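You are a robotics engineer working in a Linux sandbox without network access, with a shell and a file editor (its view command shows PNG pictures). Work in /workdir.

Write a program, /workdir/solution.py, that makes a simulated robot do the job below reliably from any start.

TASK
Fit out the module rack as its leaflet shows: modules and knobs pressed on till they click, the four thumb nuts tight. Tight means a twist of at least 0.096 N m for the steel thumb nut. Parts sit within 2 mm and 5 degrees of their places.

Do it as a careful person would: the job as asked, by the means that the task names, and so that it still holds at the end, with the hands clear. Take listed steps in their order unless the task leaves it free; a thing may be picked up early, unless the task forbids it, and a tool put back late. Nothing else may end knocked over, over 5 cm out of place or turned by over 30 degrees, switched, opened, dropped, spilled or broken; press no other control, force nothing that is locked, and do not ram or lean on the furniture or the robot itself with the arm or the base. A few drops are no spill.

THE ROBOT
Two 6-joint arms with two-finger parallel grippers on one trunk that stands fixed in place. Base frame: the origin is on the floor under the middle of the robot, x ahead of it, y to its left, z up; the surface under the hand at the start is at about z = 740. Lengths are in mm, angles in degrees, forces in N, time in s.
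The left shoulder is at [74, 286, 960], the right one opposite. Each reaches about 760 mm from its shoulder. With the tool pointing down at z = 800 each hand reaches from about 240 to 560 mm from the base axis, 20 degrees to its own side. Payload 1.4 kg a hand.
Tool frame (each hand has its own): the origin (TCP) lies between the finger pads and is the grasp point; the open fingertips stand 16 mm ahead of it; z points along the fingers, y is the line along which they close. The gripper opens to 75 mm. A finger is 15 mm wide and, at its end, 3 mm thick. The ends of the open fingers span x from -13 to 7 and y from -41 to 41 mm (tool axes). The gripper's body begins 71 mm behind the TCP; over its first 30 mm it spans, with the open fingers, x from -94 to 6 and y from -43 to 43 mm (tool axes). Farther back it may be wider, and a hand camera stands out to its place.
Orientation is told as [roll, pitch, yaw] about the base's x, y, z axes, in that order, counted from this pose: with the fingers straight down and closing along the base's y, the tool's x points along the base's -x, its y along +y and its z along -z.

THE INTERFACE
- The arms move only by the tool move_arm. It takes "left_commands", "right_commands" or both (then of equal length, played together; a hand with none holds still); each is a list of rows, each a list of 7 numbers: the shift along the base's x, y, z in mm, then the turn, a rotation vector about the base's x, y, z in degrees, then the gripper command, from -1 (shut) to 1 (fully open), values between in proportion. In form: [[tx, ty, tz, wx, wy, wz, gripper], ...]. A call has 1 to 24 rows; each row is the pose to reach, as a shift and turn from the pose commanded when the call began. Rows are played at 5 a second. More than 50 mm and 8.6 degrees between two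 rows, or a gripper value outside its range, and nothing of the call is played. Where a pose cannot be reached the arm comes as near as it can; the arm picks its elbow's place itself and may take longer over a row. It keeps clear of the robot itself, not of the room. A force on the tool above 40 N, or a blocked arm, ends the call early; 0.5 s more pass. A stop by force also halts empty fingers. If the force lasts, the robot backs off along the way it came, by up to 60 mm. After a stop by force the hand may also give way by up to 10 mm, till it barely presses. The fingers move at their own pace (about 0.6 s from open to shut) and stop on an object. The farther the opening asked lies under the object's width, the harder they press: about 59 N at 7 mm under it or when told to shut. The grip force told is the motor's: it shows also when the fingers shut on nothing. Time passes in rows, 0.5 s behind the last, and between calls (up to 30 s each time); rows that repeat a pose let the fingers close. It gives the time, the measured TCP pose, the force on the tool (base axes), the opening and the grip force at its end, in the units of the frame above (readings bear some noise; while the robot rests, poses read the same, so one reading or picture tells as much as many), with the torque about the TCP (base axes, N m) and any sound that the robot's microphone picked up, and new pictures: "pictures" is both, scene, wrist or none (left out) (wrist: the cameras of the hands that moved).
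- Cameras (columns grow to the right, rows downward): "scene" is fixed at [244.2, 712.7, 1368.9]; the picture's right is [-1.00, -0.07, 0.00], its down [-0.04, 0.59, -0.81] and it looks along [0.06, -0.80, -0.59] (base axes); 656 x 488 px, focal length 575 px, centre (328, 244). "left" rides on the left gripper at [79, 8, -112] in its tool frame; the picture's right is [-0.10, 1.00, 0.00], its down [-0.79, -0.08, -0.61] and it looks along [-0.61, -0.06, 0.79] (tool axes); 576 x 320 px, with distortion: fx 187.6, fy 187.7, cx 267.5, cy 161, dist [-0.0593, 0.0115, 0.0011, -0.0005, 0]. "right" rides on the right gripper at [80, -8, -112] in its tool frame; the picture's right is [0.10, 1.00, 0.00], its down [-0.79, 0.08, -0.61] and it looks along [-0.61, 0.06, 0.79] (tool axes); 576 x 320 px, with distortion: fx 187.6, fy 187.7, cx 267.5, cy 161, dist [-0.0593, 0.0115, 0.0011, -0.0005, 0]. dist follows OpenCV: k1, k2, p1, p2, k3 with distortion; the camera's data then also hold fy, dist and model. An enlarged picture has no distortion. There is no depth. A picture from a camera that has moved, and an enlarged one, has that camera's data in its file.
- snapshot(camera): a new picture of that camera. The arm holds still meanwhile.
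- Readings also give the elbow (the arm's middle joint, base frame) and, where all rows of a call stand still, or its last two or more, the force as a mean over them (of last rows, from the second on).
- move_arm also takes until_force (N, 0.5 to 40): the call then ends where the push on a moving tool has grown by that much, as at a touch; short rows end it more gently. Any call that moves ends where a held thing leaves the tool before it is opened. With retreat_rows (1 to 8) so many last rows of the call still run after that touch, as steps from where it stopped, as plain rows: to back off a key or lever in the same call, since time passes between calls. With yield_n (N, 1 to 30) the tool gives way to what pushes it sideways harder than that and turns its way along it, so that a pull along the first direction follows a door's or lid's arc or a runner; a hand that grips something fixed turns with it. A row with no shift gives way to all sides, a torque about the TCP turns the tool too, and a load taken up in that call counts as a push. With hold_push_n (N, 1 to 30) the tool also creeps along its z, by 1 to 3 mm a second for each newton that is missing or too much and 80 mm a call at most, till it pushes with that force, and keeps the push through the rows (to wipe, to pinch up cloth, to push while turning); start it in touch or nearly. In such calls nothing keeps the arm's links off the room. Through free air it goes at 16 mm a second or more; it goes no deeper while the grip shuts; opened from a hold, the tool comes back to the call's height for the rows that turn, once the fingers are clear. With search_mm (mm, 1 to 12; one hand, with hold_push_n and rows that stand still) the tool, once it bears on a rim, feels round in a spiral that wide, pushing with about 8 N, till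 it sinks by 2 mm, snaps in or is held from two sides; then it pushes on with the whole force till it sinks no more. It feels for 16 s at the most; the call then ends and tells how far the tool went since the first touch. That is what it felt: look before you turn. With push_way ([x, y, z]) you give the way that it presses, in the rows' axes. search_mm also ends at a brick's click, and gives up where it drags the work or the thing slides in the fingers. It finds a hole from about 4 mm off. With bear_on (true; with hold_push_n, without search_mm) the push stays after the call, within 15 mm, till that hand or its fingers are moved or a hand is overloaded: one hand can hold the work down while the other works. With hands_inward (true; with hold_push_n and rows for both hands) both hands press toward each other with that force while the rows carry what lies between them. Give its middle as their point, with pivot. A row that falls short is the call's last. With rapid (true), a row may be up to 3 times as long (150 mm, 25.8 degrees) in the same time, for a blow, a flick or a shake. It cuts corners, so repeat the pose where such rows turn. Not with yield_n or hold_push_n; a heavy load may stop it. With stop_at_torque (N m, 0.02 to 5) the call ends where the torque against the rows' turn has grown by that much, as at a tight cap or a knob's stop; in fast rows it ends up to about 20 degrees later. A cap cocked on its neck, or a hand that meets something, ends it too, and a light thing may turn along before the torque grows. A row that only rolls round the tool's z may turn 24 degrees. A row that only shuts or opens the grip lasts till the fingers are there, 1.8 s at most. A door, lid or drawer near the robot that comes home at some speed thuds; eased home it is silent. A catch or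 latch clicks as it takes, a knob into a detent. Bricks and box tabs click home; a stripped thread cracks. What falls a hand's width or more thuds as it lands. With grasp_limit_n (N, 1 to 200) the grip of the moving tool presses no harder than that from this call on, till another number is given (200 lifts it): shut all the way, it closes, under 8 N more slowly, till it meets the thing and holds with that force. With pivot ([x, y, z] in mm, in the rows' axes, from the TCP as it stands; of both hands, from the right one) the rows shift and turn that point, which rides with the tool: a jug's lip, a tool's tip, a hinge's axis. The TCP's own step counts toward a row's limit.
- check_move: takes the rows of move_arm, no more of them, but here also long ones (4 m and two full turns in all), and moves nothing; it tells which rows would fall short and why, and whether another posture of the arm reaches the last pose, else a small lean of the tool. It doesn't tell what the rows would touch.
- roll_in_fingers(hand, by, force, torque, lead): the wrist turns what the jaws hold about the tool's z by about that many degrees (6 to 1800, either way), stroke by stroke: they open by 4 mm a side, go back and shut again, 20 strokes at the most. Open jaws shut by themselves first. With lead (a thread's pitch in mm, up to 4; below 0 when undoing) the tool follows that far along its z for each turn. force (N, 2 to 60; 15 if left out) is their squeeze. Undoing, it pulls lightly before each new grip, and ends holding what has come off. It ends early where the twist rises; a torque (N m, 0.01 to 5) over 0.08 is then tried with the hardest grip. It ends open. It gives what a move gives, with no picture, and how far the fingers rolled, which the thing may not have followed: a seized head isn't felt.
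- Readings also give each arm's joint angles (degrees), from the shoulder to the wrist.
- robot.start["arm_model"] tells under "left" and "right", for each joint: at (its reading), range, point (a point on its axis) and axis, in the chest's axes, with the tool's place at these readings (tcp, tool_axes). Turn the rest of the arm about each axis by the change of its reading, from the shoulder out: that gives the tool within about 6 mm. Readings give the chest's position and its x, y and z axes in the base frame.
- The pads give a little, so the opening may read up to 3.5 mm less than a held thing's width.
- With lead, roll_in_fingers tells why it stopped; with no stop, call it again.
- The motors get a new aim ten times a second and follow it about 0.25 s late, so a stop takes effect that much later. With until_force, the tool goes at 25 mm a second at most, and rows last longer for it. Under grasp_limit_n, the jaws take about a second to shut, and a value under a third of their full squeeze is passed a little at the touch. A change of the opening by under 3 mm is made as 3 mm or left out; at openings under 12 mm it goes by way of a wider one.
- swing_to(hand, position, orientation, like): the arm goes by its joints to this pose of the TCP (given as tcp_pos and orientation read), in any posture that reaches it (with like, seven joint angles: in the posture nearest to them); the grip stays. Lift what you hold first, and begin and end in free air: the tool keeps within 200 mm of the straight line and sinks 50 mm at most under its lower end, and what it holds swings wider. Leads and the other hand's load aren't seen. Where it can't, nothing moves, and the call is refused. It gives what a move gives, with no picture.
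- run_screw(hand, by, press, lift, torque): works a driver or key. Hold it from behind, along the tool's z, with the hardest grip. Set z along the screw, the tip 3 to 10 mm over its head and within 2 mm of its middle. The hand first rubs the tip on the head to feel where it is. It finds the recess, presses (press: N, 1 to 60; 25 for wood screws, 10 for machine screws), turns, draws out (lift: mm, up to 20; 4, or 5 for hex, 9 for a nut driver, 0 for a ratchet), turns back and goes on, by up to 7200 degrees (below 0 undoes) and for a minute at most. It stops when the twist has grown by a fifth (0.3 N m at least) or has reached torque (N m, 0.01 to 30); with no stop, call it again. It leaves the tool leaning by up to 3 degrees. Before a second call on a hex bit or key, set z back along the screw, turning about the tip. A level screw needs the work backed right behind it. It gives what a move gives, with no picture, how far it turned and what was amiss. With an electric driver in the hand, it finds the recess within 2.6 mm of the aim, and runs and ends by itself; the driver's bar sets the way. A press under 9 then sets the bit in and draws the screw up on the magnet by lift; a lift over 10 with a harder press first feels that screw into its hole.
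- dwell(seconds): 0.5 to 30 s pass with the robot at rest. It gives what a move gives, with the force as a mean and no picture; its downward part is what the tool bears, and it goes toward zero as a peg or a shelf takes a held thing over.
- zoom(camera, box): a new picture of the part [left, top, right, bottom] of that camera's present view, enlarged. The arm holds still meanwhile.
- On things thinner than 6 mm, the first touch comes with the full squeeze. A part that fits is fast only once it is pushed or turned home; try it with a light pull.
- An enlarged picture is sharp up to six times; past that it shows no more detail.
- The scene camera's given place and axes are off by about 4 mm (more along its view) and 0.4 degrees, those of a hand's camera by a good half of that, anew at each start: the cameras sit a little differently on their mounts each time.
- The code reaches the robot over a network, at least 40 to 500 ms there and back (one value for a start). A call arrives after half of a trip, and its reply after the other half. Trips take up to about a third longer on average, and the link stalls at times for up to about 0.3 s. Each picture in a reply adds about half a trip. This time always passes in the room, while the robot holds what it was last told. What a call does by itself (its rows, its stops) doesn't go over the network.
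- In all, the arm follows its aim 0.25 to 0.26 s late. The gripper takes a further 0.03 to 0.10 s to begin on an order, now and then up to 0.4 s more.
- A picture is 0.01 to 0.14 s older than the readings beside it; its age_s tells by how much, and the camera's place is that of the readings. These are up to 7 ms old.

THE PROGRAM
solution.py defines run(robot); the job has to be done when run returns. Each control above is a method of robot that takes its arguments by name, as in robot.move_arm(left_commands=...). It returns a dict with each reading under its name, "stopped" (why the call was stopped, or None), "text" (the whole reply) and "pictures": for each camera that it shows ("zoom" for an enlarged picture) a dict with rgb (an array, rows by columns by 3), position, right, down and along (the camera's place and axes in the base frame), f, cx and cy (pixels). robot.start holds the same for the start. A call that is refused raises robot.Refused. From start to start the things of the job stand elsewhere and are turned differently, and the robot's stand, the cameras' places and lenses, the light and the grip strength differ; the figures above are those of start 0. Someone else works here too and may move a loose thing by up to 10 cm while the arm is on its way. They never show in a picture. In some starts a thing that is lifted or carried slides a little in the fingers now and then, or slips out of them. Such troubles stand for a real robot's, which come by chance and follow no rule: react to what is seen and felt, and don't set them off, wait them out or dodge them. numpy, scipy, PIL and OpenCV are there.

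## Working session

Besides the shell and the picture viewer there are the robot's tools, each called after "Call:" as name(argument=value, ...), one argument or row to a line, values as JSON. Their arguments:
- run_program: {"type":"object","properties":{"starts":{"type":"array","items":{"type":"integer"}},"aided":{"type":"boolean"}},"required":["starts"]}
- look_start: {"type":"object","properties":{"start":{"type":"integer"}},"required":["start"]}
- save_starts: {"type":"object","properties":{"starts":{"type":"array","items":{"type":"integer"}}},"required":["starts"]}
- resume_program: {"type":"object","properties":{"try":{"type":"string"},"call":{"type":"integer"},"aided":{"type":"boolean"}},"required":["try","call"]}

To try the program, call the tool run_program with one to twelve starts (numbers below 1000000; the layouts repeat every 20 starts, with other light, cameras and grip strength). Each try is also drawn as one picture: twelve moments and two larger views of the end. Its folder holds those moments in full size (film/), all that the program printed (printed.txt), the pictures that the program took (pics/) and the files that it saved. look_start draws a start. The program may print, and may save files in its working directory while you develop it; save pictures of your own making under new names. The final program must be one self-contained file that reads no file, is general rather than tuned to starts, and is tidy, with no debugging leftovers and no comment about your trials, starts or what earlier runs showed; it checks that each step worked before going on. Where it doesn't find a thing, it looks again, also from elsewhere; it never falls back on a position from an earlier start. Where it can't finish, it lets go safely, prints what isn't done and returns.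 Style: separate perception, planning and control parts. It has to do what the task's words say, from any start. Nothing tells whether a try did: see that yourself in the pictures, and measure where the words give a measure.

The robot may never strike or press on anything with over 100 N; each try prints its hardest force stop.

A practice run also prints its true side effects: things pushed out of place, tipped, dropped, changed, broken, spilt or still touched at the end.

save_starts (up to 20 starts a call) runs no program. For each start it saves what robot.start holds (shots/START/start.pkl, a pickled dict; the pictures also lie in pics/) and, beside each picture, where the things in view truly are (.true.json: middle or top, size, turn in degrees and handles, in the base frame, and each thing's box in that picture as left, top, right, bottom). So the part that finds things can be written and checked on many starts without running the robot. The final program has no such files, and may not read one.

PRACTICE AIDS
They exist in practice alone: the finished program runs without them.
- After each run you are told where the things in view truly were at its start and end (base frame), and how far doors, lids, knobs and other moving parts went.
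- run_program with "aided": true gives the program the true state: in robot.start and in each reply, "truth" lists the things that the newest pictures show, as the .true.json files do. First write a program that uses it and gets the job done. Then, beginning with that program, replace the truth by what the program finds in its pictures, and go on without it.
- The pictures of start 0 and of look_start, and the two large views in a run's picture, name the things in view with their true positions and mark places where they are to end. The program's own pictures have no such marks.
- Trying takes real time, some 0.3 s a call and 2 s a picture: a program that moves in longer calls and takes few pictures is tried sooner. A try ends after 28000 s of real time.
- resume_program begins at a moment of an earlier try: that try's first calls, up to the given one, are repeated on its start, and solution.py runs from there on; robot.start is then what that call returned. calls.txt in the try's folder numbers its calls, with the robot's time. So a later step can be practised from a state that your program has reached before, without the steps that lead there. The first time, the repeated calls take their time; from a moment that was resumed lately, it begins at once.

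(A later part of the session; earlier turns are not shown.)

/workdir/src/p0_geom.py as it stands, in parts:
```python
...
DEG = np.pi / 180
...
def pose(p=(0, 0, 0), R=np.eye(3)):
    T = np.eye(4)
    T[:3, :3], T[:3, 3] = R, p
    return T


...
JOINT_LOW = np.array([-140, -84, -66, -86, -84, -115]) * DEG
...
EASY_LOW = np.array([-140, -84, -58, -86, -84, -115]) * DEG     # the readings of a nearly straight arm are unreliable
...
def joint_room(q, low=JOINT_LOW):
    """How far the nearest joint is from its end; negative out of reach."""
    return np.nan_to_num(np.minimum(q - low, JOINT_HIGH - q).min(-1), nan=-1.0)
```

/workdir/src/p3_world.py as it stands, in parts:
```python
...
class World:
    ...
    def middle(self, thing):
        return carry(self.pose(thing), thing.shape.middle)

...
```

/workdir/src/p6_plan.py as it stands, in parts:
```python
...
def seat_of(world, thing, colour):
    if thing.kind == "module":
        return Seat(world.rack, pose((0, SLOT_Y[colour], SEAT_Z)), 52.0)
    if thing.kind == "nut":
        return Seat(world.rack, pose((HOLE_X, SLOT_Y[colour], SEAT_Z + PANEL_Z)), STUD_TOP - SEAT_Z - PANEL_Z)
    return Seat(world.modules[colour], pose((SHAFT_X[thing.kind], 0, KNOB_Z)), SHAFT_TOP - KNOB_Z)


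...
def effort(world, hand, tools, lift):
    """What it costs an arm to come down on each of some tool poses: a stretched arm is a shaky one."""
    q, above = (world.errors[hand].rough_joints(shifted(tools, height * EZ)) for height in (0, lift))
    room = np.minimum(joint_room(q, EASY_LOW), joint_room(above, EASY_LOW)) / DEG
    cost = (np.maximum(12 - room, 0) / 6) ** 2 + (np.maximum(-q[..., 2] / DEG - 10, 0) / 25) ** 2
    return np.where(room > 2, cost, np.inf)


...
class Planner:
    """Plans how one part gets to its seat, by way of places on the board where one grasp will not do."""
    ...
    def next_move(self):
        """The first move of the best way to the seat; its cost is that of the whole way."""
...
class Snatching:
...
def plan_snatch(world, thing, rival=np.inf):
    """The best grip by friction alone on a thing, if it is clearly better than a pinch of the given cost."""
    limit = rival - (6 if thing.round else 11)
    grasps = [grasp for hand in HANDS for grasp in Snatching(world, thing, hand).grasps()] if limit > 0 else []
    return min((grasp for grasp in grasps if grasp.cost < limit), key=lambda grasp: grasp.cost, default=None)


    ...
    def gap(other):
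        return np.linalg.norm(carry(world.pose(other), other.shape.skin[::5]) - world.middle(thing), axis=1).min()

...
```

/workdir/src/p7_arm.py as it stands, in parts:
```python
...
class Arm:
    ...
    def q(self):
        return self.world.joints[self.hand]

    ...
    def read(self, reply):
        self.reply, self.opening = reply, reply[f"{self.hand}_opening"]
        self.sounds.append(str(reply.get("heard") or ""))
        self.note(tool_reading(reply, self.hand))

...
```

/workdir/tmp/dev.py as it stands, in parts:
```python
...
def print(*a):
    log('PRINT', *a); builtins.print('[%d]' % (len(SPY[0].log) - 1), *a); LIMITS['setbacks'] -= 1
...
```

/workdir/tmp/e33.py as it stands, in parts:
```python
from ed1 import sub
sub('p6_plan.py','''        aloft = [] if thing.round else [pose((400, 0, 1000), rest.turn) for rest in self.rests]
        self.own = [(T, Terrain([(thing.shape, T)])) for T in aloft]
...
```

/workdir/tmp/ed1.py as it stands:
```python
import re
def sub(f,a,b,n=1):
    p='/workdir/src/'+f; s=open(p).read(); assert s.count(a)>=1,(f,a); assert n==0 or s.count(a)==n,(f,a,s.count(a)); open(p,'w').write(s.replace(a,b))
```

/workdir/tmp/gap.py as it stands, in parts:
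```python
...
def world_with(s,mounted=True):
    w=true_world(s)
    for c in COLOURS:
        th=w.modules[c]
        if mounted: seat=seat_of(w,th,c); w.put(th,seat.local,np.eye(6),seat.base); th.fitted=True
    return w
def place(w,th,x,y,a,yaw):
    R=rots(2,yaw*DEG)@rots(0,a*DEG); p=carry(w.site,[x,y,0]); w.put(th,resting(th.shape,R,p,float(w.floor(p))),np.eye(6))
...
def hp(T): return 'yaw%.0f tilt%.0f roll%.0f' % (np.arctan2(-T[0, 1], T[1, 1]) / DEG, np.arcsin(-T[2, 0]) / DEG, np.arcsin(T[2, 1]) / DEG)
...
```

```bash
cd /workdir && cat src/p8_scout.py
```

```text
# ======================================================================================================
# Control: looking for things
# ======================================================================================================

class Scout:
    """Leads the hands' cameras to where they find the things, and keeps the estimates fresh."""

    OVERLOOKS = [(370, 90, -15, 12), (400, 170, -40, 15), (330, 20, -35, 18), (420, 120, 15, 15)]     # x, y, yaw, tilt
    HINT, LIKELY, CERTAIN = 0.27, 0.42, 0.55        # shares of a thing's edges that have to be found

    def __init__(self, world, arms):
        self.world, self.arms, self.hand = world, arms, HANDS[0]
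        self.album = []                 # survey pictures, taken since anything was last moved
        self.refuted = []               # places that looked like a part from afar, but not from close by

    def use(self, hand):
        """Clears the bench of the other arm."""
        for other, arm in self.arms.items():
            if other != hand:
                arm.park()
        self.hand = hand
        return self.arms[hand]

    def observe(self, arm, picture):
        scores = self.world.observe(picture, arm.hand, arm.opening)
        for thing in scores:
            score = max(score for part, score in scores.items() if part is thing or (part.parent is thing and part.fitted))
            if picture.f > 1.2 * np.linalg.norm(self.world.middle(thing) - picture.eye):
                thing.doubts = thing.doubts + 1 if score < 0.7 * POOR_MATCH else 0
        return scores

    def look(self, arm, point, times):
        """Takes in an enlarged picture round a point; returns it, and how well the things in it matched."""
        local = carry(inverse(self.world.camera(arm.hand)), point)
        picture = arm.zoom(local[:2] / local[2], times)
        return picture, self.observe(arm, picture)

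    def viewpoints(self, hand, centre, low, high, count=2500):
        terrain = terrain_of(self.world)
        return Viewpoints(self.world, terrain, hand, centre + low, centre + high + (terrain.unknown_base - BOARD_Z) * EZ, count)

    def best_viewpoint(self, centre, low, high, rate):
        """Of the poses with a camera in a box, the one that is rated best: its hand and pose."""
        options = [(0.0, None, None)]
        for hand in HANDS:
            views = self.viewpoints(hand, centre, low, high)
            if len(views.poses):
                rating = rate(views) * views.nearness * (1.0 if hand == self.hand else 0.65)
                options.append((rating.max(), hand, views.poses[rating.argmax()]))
        return max(options, key=lambda option: option[0])[1:]

    def go_to_look(self, hand, T):
        arm = self.use(hand)
        arm.rise()
        arm.open_to(LOOKING_WIDTH)
        with contextlib.suppress(Setback):      # a look from where the arm got to will do
            arm.travel(T)
        return arm

    # ---- Tying the arms to the room

    def prepare(self, scene):
        world, fits = self.world, []
        for picture in self.overviews(scene):
            fits += filter(None, [find_rack(world, picture)])
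            if fits and fits[-1].score > self.CERTAIN:
                break
        fit = max(fits, key=lambda fit: fit.score, default=None)
        if fit is None or fit.score < self.LIKELY:
            raise Setback("the rack is not to be seen")
        world.site = pose((*fit.T[:2, 3], BOARD_Z), rots(2, np.arctan2(fit.T[1, 0], fit.T[0, 0])))
        world.put(world.rack, world.site, spread((40, 40, 0.1), (0.05, 0.05, 8)))
        for hand in HANDS:
            self.calibrate(hand, 4)
            world.site = world.pose(world.rack)
        world.anchor(world.board)

    def overviews(self, scene):
        """Pictures in which to look for the rack: that of the fixed camera first, then wide ones from the hands."""
        picture = Picture(scene, white_of(scene["rgb"]))
        picture.hand = STAND, np.eye(4)
        yield picture
        for hand, (x, y, yaw, tilt) in itertools.product(HANDS, self.OVERLOOKS):
            side = SIDE[hand]
            yield self.go_to_look(hand, pose((x, y * side, 1010), tool_axes(yaw * side * DEG, tilt * DEG))).snapshot()

    def calibrate(self, hand, count):
        """Looks at the rack from so many postures, which ties this arm's readings to the room."""
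        sighted = 0
        for _ in range(count + 5):
            sighted += self.sight_rack(self.go_to_look(hand, self.telling_view(hand)))
            if sighted == count:
                return
        raise Setback(f"the {hand} hand does not see the rack")

    def telling_view(self, hand):
        """Of some poses from which the whole rack is seen, the one in which the arm's errors are least known."""
        world, rack = self.world, self.world.pose(self.world.rack)
        views = self.viewpoints(hand, rack[:3, 3], [-280, -300, 230], [120, 300, 350], 4000)
        corners = carry(rack, [(x, y, STUD_TOP) for x in (-70, 70) for y in (-98, 98)])
        usable = np.argsort(-np.minimum(views.worth(corners, WIDE_WINDOW).min(1), 0.25), kind="stable")[:25]
        rates = np.zeros((len(usable), 6, len(world.P)))
        for rate, q, T in zip(rates, views.joints[usable], views.poses[usable]):
            rate[:, world.arm_slot[hand]] = lever(rack[:3, 3] - T[:3, 3]) @ world.errors[hand].rate(q, 0.0)
        rates = (rates - world.rate(world.rack)) * np.repeat([1, 150], 3)[:, None]
        return views.poses[usable[((rates @ world.P) * rates).sum((1, 2)).argmax()]]

    def sight_rack(self, arm):
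        """Finds the rack afresh in a wide picture; tells whether it was there."""
        world, wide = self.world, arm.snapshot()
        for near in (world.pose(world.rack), None):
            fit = find_rack(world, wide, near)
            if fit and fit.score > self.CERTAIN:
                break
        else:
            return False
        if np.linalg.norm((fit.T - world.pose(world.rack))[:2, 3]) > 90:
            world.loosen(world.rack, (150, 150, 0), (0, 0, 15))
        world.seen_at(arm.hand, world.rack, inverse(wide.T) @ fit.T, 4 * fit.covariance + spread(1, 0.3))
        self.observe(arm, wide)
        if not world.board.found:
            guess = world.pose(world.rack) @ pose((-60, 0, 0))
            level = best_guesses(world.board.shape, [guess], world.solids(), [wide], 40, 1)[0]
            world.put(world.board, level, spread((5, 5, 0.1), (0.05, 0.05, 1)))
        self.look(arm, world.middle(world.rack), 2)
        return True

    def regain_bearings(self):
        """Allows for a rack that has moved and for arms that are not where they are thought to be."""
        self.world.loosen(self.world.rack, (30, 30, 0), (0, 0, 8))
        for hand in HANDS:
            self.world.doubt_arm(hand)
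            self.calibrate(hand, 3)

    # ---- Searching

    def take_stock(self):
        """Finds all the parts, so that no hand runs into one; what is not plain from afar is looked at closely."""
        parts = self.world.parts
        for views in ((8, 12), (0, 4), (0, 3)):
            self.search(parts, len(parts), views)
            for thing in parts:
                if thing.found and not thing.sure and thing.score < (0.8 if thing.kind == "nut" else 0.65):
                    self.examine(thing)

    def search(self, wanted, count, views):
        """Surveys the bench, least seen places first, till so many of the wanted things are found."""
        world, unread, tried = self.world, list(self.album), []
        for taken in itertools.count():
            for picture in self.album[-1:]:
                self.spot_modules(picture)
            done = taken == views[1]
            while unread and (done or all(module.found for module in world.modules.values())):
                self.spot_small_parts(unread.pop(), tried)
            if done or (taken >= views[0] and sum(thing.plain for thing in wanted) >= count):
                return
            picture = self.survey([thing for thing in wanted if not thing.plain])
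            self.album.append(picture)
            unread.append(picture)

    def survey(self, missing):
        """Takes the picture that best shows the places where the missing things may still be."""
        world, terrain = self.world, terrain_of(self.world)
        x, y = (np.arange(low + 12, high - 5, 20) for low, high in SEARCH_AREA.T)
        places = carry(world.site, [(a, b, 0) for a in x for b in y])
        places[:, 2] = world.floor(places) + 8
        places = places[terrain.at(places) < places[:, 2] + 12]
        odds = np.ones(len(places))
        for thing in missing:
            if thing.last_place is not None:
                odds += 30 * np.exp(-(np.linalg.norm((places - thing.last_place)[:, :2], axis=1) / 110) ** 4)
        for picture in self.album:
            odds *= 1 - 0.97 * np.minimum(1.3 * terrain.shown(picture, places), 1)
        hand, T = self.best_viewpoint(world.site[:3, 3], [-280, -380, 190], [160, 380, 330],
                                      lambda views: views.worth(places, SURVEY_WINDOW) @ odds)
        if hand is None:
            raise Setback("no hand gets to a place from which to search")
        arm = self.go_to_look(hand, T)
        picture = arm.zoom(SURVEY_WINDOW.mean(0), 2)
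        self.observe(arm, picture)
        return picture

    def spot_modules(self, picture):
        """A patch of a module's colour that does not show enough of it gets a look of its own."""
        world = self.world
        for module in world.modules.values():
            place = None if module.found else module_spot(world, picture, module.colour)
            if place is None or self.is_refuted(place, 20) or self.accept(Verdict(world, [module], place, [picture], 35), self.LIKELY):
                continue
            closer = self.view_of(place, 70, 2, [])
            again = module_spot(world, closer, module.colour) if closer else None
            if again is None or not self.accept(Verdict(world, [module], again, [closer], 40, []), self.LIKELY):
                self.refuted.append(place)

    def spot_small_parts(self, picture, tried):
        world = self.world
        for _, place, colours in sorted(small_spots(world, picture), key=lambda spot: -spot[0] - 5 * bool(spot[2]))[:14]:
            things = [knob for knob in world.knobs if knob.colour in colours]
            things = things or [min(world.nuts, key=lambda nut: nut.score + nut.sure)]
            things = [thing for thing in things if not thing.sure]
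            if things and not self.is_refuted(place, 10) and sum(np.linalg.norm(place - spot) < 9 for spot in tried) < 3:
                tried.append(place)
                verdict = Verdict(world, things, place, self.album, 8)
                if verdict.score and verdict.merit > verdict.thing.score:
                    self.accept(verdict, self.HINT if colours else self.LIKELY)

    def is_refuted(self, place, within):
        return any(np.linalg.norm((place - spot)[:2]) < within for spot in self.refuted)

    def accept(self, verdict, least):
        """Takes a thing to lie as the verdict says, if it matches well enough and nothing else lies there."""
        world = self.world
        if verdict.score <= least:
            return False
        thing, middle = verdict.thing, carry(verdict.fit.T, verdict.thing.shape.middle)
        rivals = [other for other in world.parts
                  if other.loose and other is not thing and np.linalg.norm(world.middle(other) - middle) < 12]
        if any(other.sure or other.score > verdict.merit - 0.05 for other in rivals):
            return False
        for other in rivals:
            world.forget(other)
        world.put(thing, verdict.fit.T, verdict.fit.covariance + spread((1.2, 1.2, 0), (0, 0, 0.5)))
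        thing.score = verdict.merit
        return True

    def view_of(self, place, radius, times, earlier):
        """A close picture of a place, from another side than the earlier ones; None if no camera gets there."""
        def rate(views):
            rays = unit(views.eyes - place)
            rating = views.worth(place + level_shifts(radius, radius), CLOSE_WINDOW).mean(1) ** 2
            rating *= 1 - 0.9 * np.maximum(rays[:, 2] - 0.7, 0)
            for picture in earlier:
                rating *= np.minimum(np.linalg.norm(rays - unit(picture.eye - place), axis=1), 1.0)
            return rating / np.linalg.norm(views.eyes - place, axis=1)

        hand, T = self.best_viewpoint(place, [-230, -230, 150], [200, 230, 270], rate)
        return self.look(self.go_to_look(hand, T), place, times)[0] if hand else None

    def examine(self, thing):
        """Looks closely at where a thing is thought to lie, from more sides till it is clear what lies there and how."""
        world, place, pictures = self.world, self.world.middle(thing), []
        rivals = [other for other in world.knobs if other.colour == thing.colour and not other.sure and thing.round]
        least_looks, hints = 1 + thing.plain, [world.pose(thing)]
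        world.forget(thing)
        for count in range(1, 5):
            picture = self.view_of(place, 6, 4, pictures) if thing.round else self.view_of(place, 45, 2, pictures)
            if picture is None:
                break
            pictures.append(picture)
            verdict = Verdict(world, rivals or [thing], place, pictures, 12 if thing.round else 25, hints)
            clear = verdict.lead > (0.1, 0.07, 0.055, 0.03 * thing.round)[count - 1]
            if clear and self.accept(verdict, self.CERTAIN - (0.015 if thing.kind == "nut" else 0.04) * (count - 1)):
                verdict.thing.sure = True
                return
            if verdict.score < 0.15 + 0.07 * count and count >= least_looks:
                break
            hints += [verdict.fit.T] if verdict.score else []
        self.refuted.append(place)
        self.album = [picture for picture in self.album if not picture.holds(picture.project(place)[0])]

    def locate(self, things):
        """One of these things, once it is known where and how it lies, and where the modules are."""
        world, modules = self.world, list(self.world.modules.values())
        for _ in range(6):
            for thing in world.parts:
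                if thing.loose and thing.doubts > 1:
                    self.examine(thing)
            if not all(module.found for module in modules):
                self.search(modules, len(modules), (0, 6))
            if not any(thing.plain for thing in things):
                self.search(things, 1, (0, 3 if len(self.album) > 9 else 10))
            found = [thing for thing in things if thing.found]
            if not found:
                break
            thing = max(found, key=lambda thing: (not thing.loose, thing.sure, thing.plain, world.middle(thing)[1]))
            if thing.sure:
                return thing
            self.examine(thing)
        self.album, self.refuted = [], []
        raise Setback(f"the {things[0]} is not to be seen")

    # ---- Keeping track

    def note_fall(self, thing):
        """A thing has slipped out; it has to be searched for, and a module may have knocked its neighbours."""
        world = self.world
        world.forget(thing)
        self.album, self.refuted, thing.fallen = [], [], True
        for other in world.parts if thing.kind == "module" else ():
            if other.loose and np.linalg.norm((world.middle(other) - thing.last_place)[:2]) < 200:
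                world.loosen(other, (2, 2, 0), (0, 0, 2))
                other.sure, other.doubts = False, 0 if other.round else 2

    def confirm(self, arm, thing, times):
        """Refines the place of a loose thing from over it, and makes sure that it and the modules have not moved."""
        world = self.world
        world.loosen(thing, (0.7, 0.7, 0), (0, 0, 0.7))
        picture, scores = self.look(arm, world.middle(thing), times)
        if scores.get(thing, 1.0) < POOR_MATCH and not terrain_of(world, [thing]).hides(picture.eye[None], world.middle(thing))[0]:
            thing.sure = False
            raise Setback(f"the {thing} is not as it was last seen")
        if any(module.loose and module.doubts > 1 for module in world.modules.values()):
            raise Setback("a module is not where it was last seen")

    def track(self, arm, thing, point, times):
        """Refines the pose of a held thing, which may have slid, and of what is to be seen round a point."""
        world = self.world
        world.loosen(thing, (0.1, 0.1, 0.7), 0.4)
        picture, scores = self.look(arm, point, times)
        if scores.get(thing, 0.0) < self.CERTAIN:
            fit = find_held(world, thing, picture)
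            if fit and fit.score > max(scores.get(thing, 0.0) + 0.08, self.LIKELY):
                world.put(thing, inverse(arm.pose) @ fit.T, spread(0.3, 0.7), arm.hand)
                world.loosen(thing, (0.3, 0.3, 2), 1)
                scores = self.observe(arm, picture)
        return scores
```

```bash
cd /workdir && cat src/p3_world.py && cat tmp/dev.py
```

```text
# ======================================================================================================
# Perception: where the hands and the things truly are
# ======================================================================================================

POOR_MATCH = 0.3        # with fewer of its edges found, a thing is not where it is thought to be


def spread(shift, turn, about=np.zeros(3)):
    """The covariance of a twist from deviations in mm and degrees, the turn being about a given point."""
    M = lever(-np.asarray(about, float))
    return M @ np.diag(np.r_[np.broadcast_to(shift, 3), np.broadcast_to(turn, 3) * DEG] ** 2) @ M.T


def both_axes(R):
    return np.kron(np.eye(2), R)


class Thing:
    """A rigid thing. Its pose is kept relative to its parent: another thing, a hand's name, or None for the room."""

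    def __init__(self, kind, colour, shape):
        self.kind, self.colour, self.shape = kind, colour, shape
        self.parent, self.local = None, None
        self.slot = None                # its place in the covariance
        self.sure = False               # whether it has been looked at closely where it lies
        self.score = 0.0                # how well it matched when it was found
        self.doubts = 0                 # in how many pictures on end it has not matched
        self.last_place = None
        self.fitted = False
        self.fallen = False             # whether it has slipped out of the fingers and lies as it fell
        self.misses = []                # tool poses with which it could not be picked up

    @property
    def found(self):
        return self.local is not None

    @property
    def plain(self):
        """Whether it has been found beyond doubt; shadows and print may pass for a nut."""
        return self.found and (self.sure or self.kind != "nut" or self.score > 0.68)

    @property
    def loose(self):
        return self.found and self.parent is None

    @property
    def round(self):
        return self.kind in RADIUS

    def __str__(self):
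        noun = {"large": "large knob", "small": "small knob", "nut": "thumb nut"}.get(self.kind, self.kind)
        return f"{self.colour} {noun}" if self.colour else noun


class ArmErrors:
    """How a hand's true pose departs from what its motors read."""

    OFFSET, STAND, FLEX, PLAY, SLACK, MOUNT = (slice(k, k + 6) for k in range(0, 36, 6))
    COUNT = 36
    PRIOR = np.r_[np.array([2, 1, 1, 3, 3, 3]) * DEG, 7, 7, 7, np.full(3, 1.5 * DEG),
                  np.array([0, 0.04, 0.06, 0.25, 0.4, 0]) * DEG, np.array([0.1, 0.05, 0.05, 0.1, 0.1, 0.1]) * DEG,
                  np.full(3, 0.6), np.full(3, 0.15 * DEG), np.full(3, 3.0), np.full(3, 0.25 * DEG)]
    STAND_CENTRE = np.array([400.0, 0.0, 850.0])
    MASSES = np.array([1.2, 1.0, 0.5, 0.4, 0.7])

    def __init__(self, hand):
        self.hand = hand
        self.values = np.zeros(self.COUNT)
        self.values[self.FLEX] = np.array([0, 0.05, 0.1, 0.55, 0.8, 0]) * DEG
        self.values[self.PLAY] = -np.array([0.18, 0.05, 0.05, 0.05, 0.05, 0.05]) * DEG

    def weight_torques(self, q):
        points, axes, T = joint_frames(self.hand, q)
        lumps = np.vstack([(points[1:4] + points[2:5]) / 2, points[4], carry(T, [-40, 0, -90])])
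        torques = np.einsum("jlc,jc->jl", np.cross(lumps - points[:, None], -EZ), axes) * self.MASSES * 9.81e-3
        return np.triu(torques, -1).sum(1)

    def bend(self, q, sense):
        return self.values[self.OFFSET] + self.values[self.FLEX] * self.weight_torques(q) + self.values[self.PLAY] * sense

    def stand(self):
        return nudged(pose(self.STAND_CENTRE), self.values[self.STAND]) @ pose(-self.STAND_CENTRE)

    def tool(self, q, sense):
        """The true pose of the tool when the motors read q and last turned in the given senses."""
        return nudged(self.stand() @ forward(self.hand, q + self.bend(q, sense)), self.values[self.SLACK])

    def rate(self, q, sense):
        """The twist of the tool for a change in each of the values."""
        J = both_axes(self.stand()[:3, :3]) @ jacobian(self.hand, q + self.bend(q, sense))
        return np.hstack([J, lever(self.tool(q, sense)[:3, 3] - self.STAND_CENTRE), J * self.weight_torques(q),
                          J * sense, np.eye(6), np.zeros((6, 6))])

    def rough_joints(self, T):
        """The readings at which the tool has these true poses, to within a degree; for stacks of poses."""
        return joints_for(self.hand, inverse(self.stand()) @ T) - self.values[self.OFFSET]

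    def joints(self, T, sense=0.0):
        """The readings at which the tool has this true pose; NaN out of reach."""
        true = joints_for(self.hand, inverse(self.stand()) @ nudged(T, -self.values[self.SLACK]))
        return true - self.bend(true - self.values[self.OFFSET], sense)


class World:
    """One Kalman filter over the errors of both arms and the poses of all things, fed by edges in pictures."""

    def __init__(self, mounts):
        self.mounts, self.rng = mounts, np.random.default_rng(0)
        self.site = None                # the pose in which the rack stands when the work begins
        self.errors = {hand: ArmErrors(hand) for hand in HANDS}
        self.arm_slot = {hand: slice(k * ArmErrors.COUNT, (k + 1) * ArmErrors.COUNT) for k, hand in enumerate(HANDS)}
        self.joints, self.sense = {}, {hand: np.zeros(6) for hand in HANDS}
        self.rack, self.board = Thing("rack", None, rack_shape()), Thing("board", None, board_shape())
        self.modules = {colour: Thing("module", colour, module_shape(colour)) for colour in COLOURS}
        self.knobs = [Thing(size, colour, knob_shape(size, colour)) for size in SHAFT_X for colour in COLOURS]
        self.nuts = [Thing("nut", None, nut_shape()) for _ in COLOURS]
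        self.parts = [*self.modules.values(), *self.nuts, *self.knobs]
        self.things = [self.rack, self.board, *self.parts]
        for k, thing in enumerate(self.things):
            thing.slot = slice(2 * ArmErrors.COUNT + 6 * k, 2 * ArmErrors.COUNT + 6 * k + 6)
        self.P = np.diag(np.r_[ArmErrors.PRIOR, ArmErrors.PRIOR, np.zeros(6 * len(self.things))] ** 2)

    def pose(self, item):
        """The true pose of a thing or of a hand's tool."""
        if item is None:
            return np.eye(4)
        if item in HANDS:
            return self.errors[item].tool(self.joints[item], self.sense[item])
        return self.pose(item.parent) @ item.local

    def middle(self, thing):
        return carry(self.pose(thing), thing.shape.middle)

    def held(self, hand):
        return next((thing for thing in self.parts if thing.parent == hand), None)

    def camera(self, hand):
        return self.pose(hand) @ self.mount(hand)

    def mount(self, hand):
        return nudged(self.mounts[hand], self.errors[hand].values[ArmErrors.MOUNT])

    def solids(self, but=()):
        return [(thing.shape, self.pose(thing)) for thing in self.things if thing.found and thing not in but]

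    def rate(self, item):
        """The twist of a thing or a tool, in the room's axes, for a change in each of the filter's values."""
        rate = np.zeros((6, len(self.P)))
        if item in HANDS:
            rate[:, self.arm_slot[item]] = self.errors[item].rate(self.joints[item], self.sense[item])
        elif item is not None:
            R = self.pose(item.parent)[:3, :3]
            rate = lever(R @ item.local[:3, 3]) @ self.rate(item.parent)
            rate[:, item.slot] = both_axes(R)
        return rate

    def relative_rate(self, thing, base):
        return self.rate(thing) - lever((self.pose(thing) - self.pose(base))[:3, 3]) @ self.rate(base)

    def camera_rate(self, hand):
        R = self.pose(hand)[:3, :3]
        rate = lever(R @ self.mount(hand)[:3, 3]) @ self.rate(hand)
        rate[:, self.arm_slot[hand]][:, ArmErrors.MOUNT] = both_axes(R)
        return rate

    def put(self, thing, local, covariance, parent=None):
        """Starts the estimate of a thing afresh."""
        thing.parent, thing.local, thing.doubts = parent, local, 0
        self.P[thing.slot, :] = self.P[:, thing.slot] = 0
        self.P[thing.slot, thing.slot] = covariance

    def hand_over(self, thing, parent):
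        """Keeps a thing's pose relative to another parent from now on."""
        T, base = self.pose(thing), self.pose(parent)
        change = np.eye(len(self.P))
        change[thing.slot] = both_axes(base[:3, :3].T) @ self.relative_rate(thing, parent)
        self.P = change @ self.P @ change.T
        thing.parent, thing.local = parent, inverse(base) @ T

    def forget(self, thing):
        thing.last_place = self.middle(thing) if thing.plain else thing.last_place
        self.put(thing, None, 0.0)
        thing.sure, thing.fitted, thing.score = False, False, 0.0

    def loosen(self, thing, shift, turn):
        """Allows for a move of a thing, of so many mm and degrees along and about the room's axes."""
        T, axes = self.pose(thing), both_axes(self.pose(thing.parent)[:3, :3])
        self.P[thing.slot, thing.slot] += axes.T @ spread(shift, turn, T[:3, :3] @ thing.shape.middle) @ axes

    def doubt_arm(self, hand):
        self.P[self.arm_slot[hand], self.arm_slot[hand]] += np.diag((ArmErrors.PRIOR / 3) ** 2)

    def felt(self, thing, base, gap):
        """Takes in that a thing touched another when it was thought to be gap above it."""
        row = self.relative_rate(thing, base)[2]
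        gain = self.P @ row / (row @ self.P @ row + 0.35 ** 2)
        self.apply(-gain * gap)
        self.P -= np.outer(gain, row @ self.P)

    def anchor(self, thing):
        """Takes a thing's pose as exact, so that the frame of all estimates stops drifting."""
        shared = self.P[:, thing.slot]
        self.P = self.P - shared @ np.linalg.solve(shared[thing.slot], shared.T)

    def floor(self, point):
        """The height of the board or the table under a point."""
        over = np.abs(carry(inverse(self.pose(self.board)), point)[..., :2]) < BOARD_HALF
        return np.where(over.all(-1), BOARD_Z, TABLE_Z)

    def arm_moved(self, hand, q):
        """Notes a new reading. What the error model misses at one posture is forgotten on the way to the next."""
        step = q - self.joints.get(hand, q)
        self.joints[hand] = q
        play = np.maximum(-self.errors[hand].values[ArmErrors.PLAY], 0.05 * DEG)
        self.sense[hand] = np.clip(self.sense[hand] + step / play, -1, 1)
        kept = np.exp(-np.linalg.norm(step) / (40 * DEG))
        rows = np.arange(len(self.P))[self.arm_slot[hand]][ArmErrors.SLACK]
        self.errors[hand].values[ArmErrors.SLACK] *= kept
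        self.P[rows, :] *= kept
        self.P[:, rows] *= kept
        self.P[rows, rows] += (1 - kept ** 2) * ArmErrors.PRIOR[ArmErrors.SLACK] ** 2

    def apply(self, step):
        for hand in HANDS:
            self.errors[hand].values = self.errors[hand].values + step[self.arm_slot[hand]]
        for thing in self.things:
            if thing.found:
                thing.local = nudged(thing.local, step[thing.slot])

    def state(self):
        return [errors.values for errors in self.errors.values()], [thing.local for thing in self.things]

    def restore(self, state):
        for errors, values in zip(self.errors.values(), state[0]):
            errors.values = values
        for thing, local in zip(self.things, state[1]):
            thing.local = local

    def seen_at(self, hand, thing, seen, covariance):
        """Takes in that a thing was seen at this pose in the axes of a hand's camera."""
        total = np.zeros(len(self.P))
        for _ in range(4):
            T, camera = self.pose(thing), self.camera(hand)
            G = self.rate(thing) - lever(T[:3, 3] - camera[:3, 3]) @ self.camera_rate(hand)
            gain = self.P @ G.T @ np.linalg.inv(G @ self.P @ G.T + covariance)
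            step = gain @ (twist_to(T, camera @ seen) + G @ total) - total
            self.apply(step)
            total += step
        self.P -= gain @ G @ self.P

    def observe(self, picture, hand, opening):
        """Refines all estimates by a picture of a hand's camera. Returns how well each thing in view matched."""
        things, before = [thing for thing in self.things if thing.found], self.state()
        gripper = hand_shape(opening)
        P, scores = self.fit_edges(picture, hand, gripper, things, things)
        sound = [thing for thing in things if scores.get(thing, 1) > POOR_MATCH]
        if len(sound) < len(things):
            self.restore(before)
            P = self.fit_edges(picture, hand, gripper, things, sound)[0]
        self.P = (P + P.T) / 2
        picture.T, picture.hand = self.camera(hand), (gripper, self.pose(hand))
        return scores

    def fit_edges(self, picture, hand, gripper, things, trusted):
        items, shapes = things + [hand], [thing.shape for thing in things] + [gripper]
        wanted = [k for k, item in enumerate(items) if item in trusted or item == hand]
        total, identity = np.zeros(len(self.P)), np.eye(len(self.P))

        def poses():
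            picture.T = self.camera(hand)
            return [self.pose(item) for item in items]

        for first in (True, False):
            now, camera_rate = poses(), self.camera_rate(hand)
            edges = Edges(picture, list(zip(shapes, now)), wanted)
            G = np.array([self.rate(item) - lever(T[:3, 3] - picture.eye) @ camera_rate for item, T in zip(items, now)])
            for k in np.flatnonzero([shape.radius < 30 for shape in shapes]):
                ray = unit(now[k][:3, 3] - picture.eye)         # the size of a small thing tells too little of its range
                G[k, :3] -= np.outer(ray, ray @ G[k, :3])
            rows = np.einsum("ni,nij->nj", edges.compare(now, 1.0)[2], G[edges.owner])
            doubt = np.sqrt(np.maximum(((rows @ self.P) * rows).sum(1), 0))
            reach = np.clip(3 * doubt + 3, 3, 16 if first else 4)
            edges.search(reach)
            noise = edges.noise()
            for share in np.linspace(1, 0, 7 if first else 3):
                sigma = 0.9 * (reach / 2) ** share
                miss, weight, _ = edges.compare(poses(), sigma)
                weight = weight / (noise * sigma / 0.9) ** 2
                gain = np.linalg.solve(identity + self.P @ (rows.T @ (rows * weight[:, None])), identity)
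                step = gain @ (self.P @ (rows.T @ (weight * miss)) - total)
                self.apply(step)
                total += step
        weight = edges.compare(poses(), 1.0)[1]
        matched, due = (np.bincount(edges.owner, w, len(items)) for w in (weight * edges.trust, edges.trust))
        return gain @ self.P, {thing: matched[k] / due[k] for k, thing in enumerate(things) if due[k] >= 8}


# ---- development harness ----
import pickle, time, traceback, builtins
np.set_printoptions(precision=1, suppress=True, linewidth=200)
D6 = np.array([1, 1, 1, 57.3, 57.3, 57.3])
SPY = []; JOB = []
def log(*a):
    with open('trace.txt', 'a') as f: builtins.print('[%d]' % (len(SPY[0].log) - 1), *[('%.2f' % x if isinstance(x, (float, np.floating)) else x) for x in a], file=f)
class Abort(BaseException): pass
LIMITS = dict(setbacks=14, clock=4500)
def print(*a):
    log('PRINT', *a); builtins.print('[%d]' % (len(SPY[0].log) - 1), *a); LIMITS['setbacks'] -= 1
class Spy:
    def __init__(s, robot):
        s._r = robot; s.start = robot.start; s.Refused = robot.Refused; s.log = [('start', {}, s.strip(robot.start), None)]; SPY[:] = [s]; s.clock = 0
    def strip(s, r):
        d = {k: v for k, v in r.items() if k not in ('pictures', 'text')}
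        d['pictures'] = {c: {k: v for k, v in p.items() if k != 'rgb'} for c, p in r.get('pictures', {}).items()}
        return d
    def __getattr__(s, name):
        def call(**kw):
            if LIMITS['setbacks'] < 0 or s.clock > LIMITS['clock']: raise Abort()
            r = getattr(s._r, name)(**kw); s.log.append((name, kw, s.strip(r), {})); s.clock = r.get('clock', s.clock)
            if name != 'zoom' and name != 'snapshot' and extras(r): log('    !', extras(r))
            return r
        return call
    def save(s): pickle.dump(s.log, open('log.pkl', 'wb'))
def extras(r):
    usual = ('tcp_pos','orientation','contact_force','moment','opening','grip_force','joint angles','elbow','chest','clock','text','truth','pictures','allow a turn','mean force','stops so far','stopped in row')
    return {k: v for k, v in r.items() if v is not None and not any(u in k for u in usual)}
def status(arm):
    r = arm.reply; h = arm.hand
    return f"F{np.array(r[h+'_contact_force'])} Mz {r[h+'_moment'][2]} op {r[h+'_opening']}"
def overlay(world, p, name):
    solids = world.solids() + [p.hand]; E = Edges(p, solids, range(len(solids))).search(3)
    im = np.ascontiguousarray(np.clip(p.image[:, :, ::-1] * 1.3, 0, 255).astype(np.uint8)); miss, w, _ = E.compare([T for _, T in solids], 1.0)
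    for px, ww in zip(E.pixels, w): cv2.circle(im, tuple(int(v) for v in np.round(px * 16)), 14, (0, 255, 0) if ww > .4 else (255, 0, 255), -1, cv2.LINE_AA, 4)
    cv2.imwrite(name, im, [cv2.IMWRITE_JPEG_QUALITY, 85])
def short(t): return ''.join(w[0] for w in str(t).split()) if t.kind not in ('rack','board') else t.kind[0].upper()
def inrack(world, p): return carry(inverse(world.pose(world.rack)), p)
def tilt_of(T): return 'a%.0f' % (np.arccos(np.clip(T[2, 2], -1, 1)) / DEG)
def hpose(T): return 'yaw%.0f tilt%.0f roll%.0f' % (np.arctan2(-T[0, 1], T[1, 1]) / DEG, np.arcsin(-T[2, 0]) / DEG, np.arcsin(T[2, 1]) / DEG)
def dump(world):
    for t in world.parts:
        if t.found: log('PART', str(t).replace(' ', '_'), inrack(world, world.middle(t)), tilt_of(world.pose(t)), t.score, 'sure' * t.sure, 'fitted' * t.fitted)
def wrap(cls, name, after=None, before=None):
    old = getattr(cls, name) if cls else globals()[name]
    def new(*a, **k):
        t0 = time.process_time(); m = before(*a, **k) if before else None
        r = old(*a, **k)
        if after: after(r, m, time.process_time() - t0, *a, **k)
        return r
    setattr(cls, name, new) if cls else globals().__setitem__(name, new)
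def _saw(sc, m, cpu, w, picture, hand, opening):
    held = w.held(hand)
    log('    see', hand[0], 'f%.0f' % picture.f, 'cam', twist_to(m[0], picture.T) * D6, ' '.join(short(t) + '%.2f' % v for t, v in sc.items()), *(['held', twist_to(m[1], held.local) * D6] if held else []))
    overlay(w, picture, 'o%04d.jpg' % (len(SPY[0].log) - 1))
wrap(World, 'observe', _saw, lambda w, p, h, o: (w.camera(h), w.held(h).local if w.held(h) else None))
wrap(Verdict, '__init__', lambda r, m, cpu, v, w, things, place, pics, span, *a: v.score and log('    verdict', inrack(w, place).round(), span, 'n%d' % len(v.views), v.thing, tilt_of(v.fit.T), v.score, v.lead, *(["cpu", cpu] if cpu > 3 else [])))
wrap(None, 'find_rack', lambda r, m, cpu, w, p, near=None: log('  find_rack', near is not None, *([r.score, r.T[:3, 3]] if r else []), 'cpu', cpu))
wrap(None, 'leaning_fits', lambda r, m, cpu, w, t, *a: r and log('    leaning', r[0].score, inrack(w, carry(r[0].T, t.shape.middle)).round(), r[0].T[2, :3]))
wrap(None, 'find_held', lambda r, m, cpu, w, t, p: log('    find_held', *([r.score, twist_to(w.pose(t), r.T) * D6] if r else [])))
wrap(Scout, 'prepare', lambda r, m, cpu, s, scene: log('PREPARED', SPY[0].clock, 'cpu', cpu, s.world.site[:3, 3]))
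wrap(Scout, 'search', lambda r, m, cpu, s, wanted, *a: (log('SEARCHED', len(wanted), SPY[0].clock, 'cpu', cpu), len(wanted) > 4 and dump(s.world)))
wrap(Scout, 'examine', lambda r, m, cpu, s, t: log(' examined', t, *([inrack(s.world, s.world.middle(t)), tilt_of(s.world.pose(t)), t.score] if t.found else ['REFUTED', m])), lambda s, t: inrack(s.world, s.world.middle(t)))
def _plan(mv, m, cpu, p, *a):
    if mv is None: return log(' NOPLAN', p.thing)
    log(' PLAN', p.thing, 'final' if mv.final else 'via', 'cost %.1f/%.1f' % (mv.cost, mv.grasp.cost), mv.grasp.hand, 'w%.0f/%.0f' % (mv.grasp.width, mv.grasp.opening), hpose(mv.grasp.tool), '->', inrack(p.world, mv.target[:3, 3]).round(), tilt_of(mv.target), hpose(mv.target @ inverse(mv.grasp.held)), 'cpu %.0f' % cpu)
wrap(Planner, 'next_move', _plan); wrap(Planner, 'aside', _plan); wrap(Planner, 'as_taken', _plan)
wrap(None, 'plan_snatch', lambda g, m, cpu, w, t, *a: (g or cpu > 0.2) and log(' SNATCH', t, *a, *([g.hand, 'cost', g.cost, 'w%.0f/%.0f' % (g.width, g.opening), hpose(g.tool)] if g else [None])))
wrap(None, 'plan_strokes', lambda r, m, cpu, *a: log(' STROKES', *([r[0], len(r[1]), hpose(r[1][0]), hpose(r[1][-1])] if r else [None])))
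wrap(Arm, 'go', lambda r, m, cpu, arm, T, *a, **k: log('   go', twist_to(T, arm.pose) * D6))
wrap(Arm, 'dip', lambda r, m, cpu, arm, T, rise, depth: log('   dip', twist_to(T, arm.pose) * D6, *(['gap', MOUNT[0].gap()] if MOUNT else []), status(arm)))
wrap(Arm, 'press', lambda r, m, cpu, arm, T, point, *force: log('   press', force, twist_to(T, arm.pose) * D6, *(['gap', MOUNT[0].gap()] if MOUNT else []), status(arm)))
wrap(Arm, 'work_fingers', lambda r, m, cpu, arm, *a: log('   fingers', status(arm), 'moved', (arm.pose - m)[:3, 3]), lambda arm, *a: arm.pose)
wrap(Arm, 'follow', lambda r, m, cpu, arm, path, wait=0, free=True, **k: k.get('rapid') and not free and log('   stroke', status(arm), 'lag', twist_to(arm.errors.tool(path[-1], 0.), arm.pose) * D6))
wrap(Finisher, 'height', lambda r, m, cpu, f, arm, t, *a: log('   height', r))
wrap(Tightening, 'pull_tight', lambda r, m, cpu, t: log('   TIGHT', r))
wrap(World, 'felt', lambda r, m, cpu, w, t, b, gap: log('   felt', gap))
MOUNT = []
wrap(Mounting, 'carry_out', lambda r, m, cpu, mo: (MOUNT.clear(), log(' MOUNTED', mo.thing, r, SPY[0].clock)), lambda mo: MOUNT.__setitem__(slice(None), [mo]))
wrap(Handler, 'pick', lambda r, m, cpu, h, t, g: log(' PICKED', t, twist_to(g.held, t.local) * D6, SPY[0].clock), lambda *a: MOUNT.clear())
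wrap(Handler, 'set_down', lambda r, m, cpu, h, arm, t, T: log(' SET', t, SPY[0].clock), lambda *a: MOUNT.clear())
wrap(Job, 'fit', lambda r, m, cpu, j, *item: (log('FIT', *item, r, SPY[0].clock, 'cpu', cpu), SPY[0].save()))
_run = run
def run(robot):
    spy = Spy(robot)
    try: _run(spy)
    except Abort: log('ABORT'); builtins.print('ABORT')
    except Exception: log(traceback.format_exc()); builtins.print(traceback.format_exc())
    finally: spy.save(); log('END', spy.clock, 'cpu', time.process_time())
```

```bash
cd /workdir && cp -r src src_bak6 && cd tmp && cat > e.py <<'EOF'
from ed1 import sub
sub('p6_plan.py', '''    room = np.minimum(joint_room(q, EASY_LOW), joint_room(above, EASY_LOW)) / DEG
    cost = (np.maximum(12 - room, 0) / 6) ** 2 + (np.maximum(-q[..., 2] / DEG - 10, 0) / 25) ** 2
''', '''    room, ease = (np.minimum(joint_room(q, low), joint_room(above, low)) / DEG for low in (JOINT_LOW, EASY_LOW))
    cost = (np.maximum(12 - ease, 0) / 6) ** 2 + (np.maximum(-q[..., 2] / DEG - 10, 0) / 25) ** 2
''')
EOF
python3 e.py && cat > gap4.py <<'EOF'
exec(open('/workdir/tmp/gap.py').read().split("\nif __name__")[0])
CASES=[(12,'large',103.8,-21.5,0,0),(12,'large',120.5,2,90,0),(12,'large',120.5,2,90,90),(14,'nut',96,-65,0,0),(13,'nut',115.5,-36,90,89),(13,'nut',141.7,-26,180,0),(12,'nut',102.7,76.2,0,0),(12,'nut',117.5,75.7,90,0),(12,'nut',117.5,75.7,90,90),(4,'nut',90,0,0,0),(4,'nut',120,0,0,0)]
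for s,kind,x,y,a,yaw in CASES:
    for shift in (0,36):
        w=world_with(s); th=max(w.nuts,key=lambda n:w.middle(n)[0] if n.found else 1e9) if kind=='nut' else [k for k in w.knobs if k.kind==kind and k.colour=='yellow'][0]
        place(w,th,x,y,a,yaw); w.rack.local=w.site@pose((-shift,0,0))
        m=Planner(w,th,seat_of(w,th,th.colour or 'red'),'left').next_move(); g=plan_snatch(w,th,m.grasp.cost if m else np.inf)
        print(s,kind,x,y,a,yaw,'shift',shift,'pinch',m and '%.1f %s'%(m.grasp.cost,hp(m.grasp.tool)),'| snatch',g and '%.1f %s %s w%.0f'%(g.cost,g.hand,hp(g.tool),g.width),flush=True)
EOF
export OPENBLAS_NUM_THREADS=1; time python3 gap4.py
```

```text
12 large 103.8 -21.5 0 0 shift 0 pinch 21.7 yaw15 tilt25 roll15 | snatch 12.2 right yaw31 tilt31 roll34 w27
12 large 103.8 -21.5 0 0 shift 36 pinch 5.1 yaw60 tilt38 roll0 | snatch None
12 large 120.5 2 90 0 shift 0 pinch None | snatch None
12 large 120.5 2 90 0 shift 36 pinch None | snatch 3.7 left yaw-51 tilt51 roll-11 w27
12 large 120.5 2 90 90 shift 0 pinch None | snatch None
12 large 120.5 2 90 90 shift 36 pinch None | snatch 5.3 right yaw53 tilt48 roll16 w26
14 nut 96 -65 0 0 shift 0 pinch None | snatch None
14 nut 96 -65 0 0 shift 36 pinch 7.4 yaw30 tilt36 roll15 | snatch None
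13 nut 115.5 -36 90 89 shift 0 pinch None | snatch 7.9 right yaw34 tilt37 roll29 w20
13 nut 115.5 -36 90 89 shift 36 pinch None | snatch 2.1 right yaw35 tilt46 roll17 w20
13 nut 141.7 -26 180 0 shift 0 pinch None | snatch None
13 nut 141.7 -26 180 0 shift 36 pinch 14.0 yaw45 tilt48 roll-8 | snatch None
12 nut 102.7 76.2 0 0 shift 0 pinch 12.4 yaw-0 tilt25 roll-15 | snatch 5.7 left yaw-19 tilt28 roll-24 w20
12 nut 102.7 76.2 0 0 shift 36 pinch 3.9 yaw-30 tilt30 roll0 | snatch None
12 nut 117.5 75.7 90 0 shift 0 pinch None | snatch 6.7 left yaw-30 tilt35 roll-29 w20
12 nut 117.5 75.7 90 0 shift 36 pinch None | snatch 2.2 left yaw-45 tilt49 roll-15 w20
12 nut 117.5 75.7 90 90 shift 0 pinch 9.8 yaw-16 tilt30 roll-22 | snatch None
12 nut 117.5 75.7 90 90 shift 36 pinch 5.5 yaw-16 tilt33 roll-14 | snatch None
4 nut 90 0 0 0 shift 0 pinch None | snatch None
4 nut 90 0 0 0 shift 36 pinch None | snatch None
4 nut 120 0 0 0 shift 0 pinch None | snatch None
4 nut 120 0 0 0 shift 36 pinch None | snatch None
real	1m8.103s
user	1m3.949s
sys	0m4.061s
```

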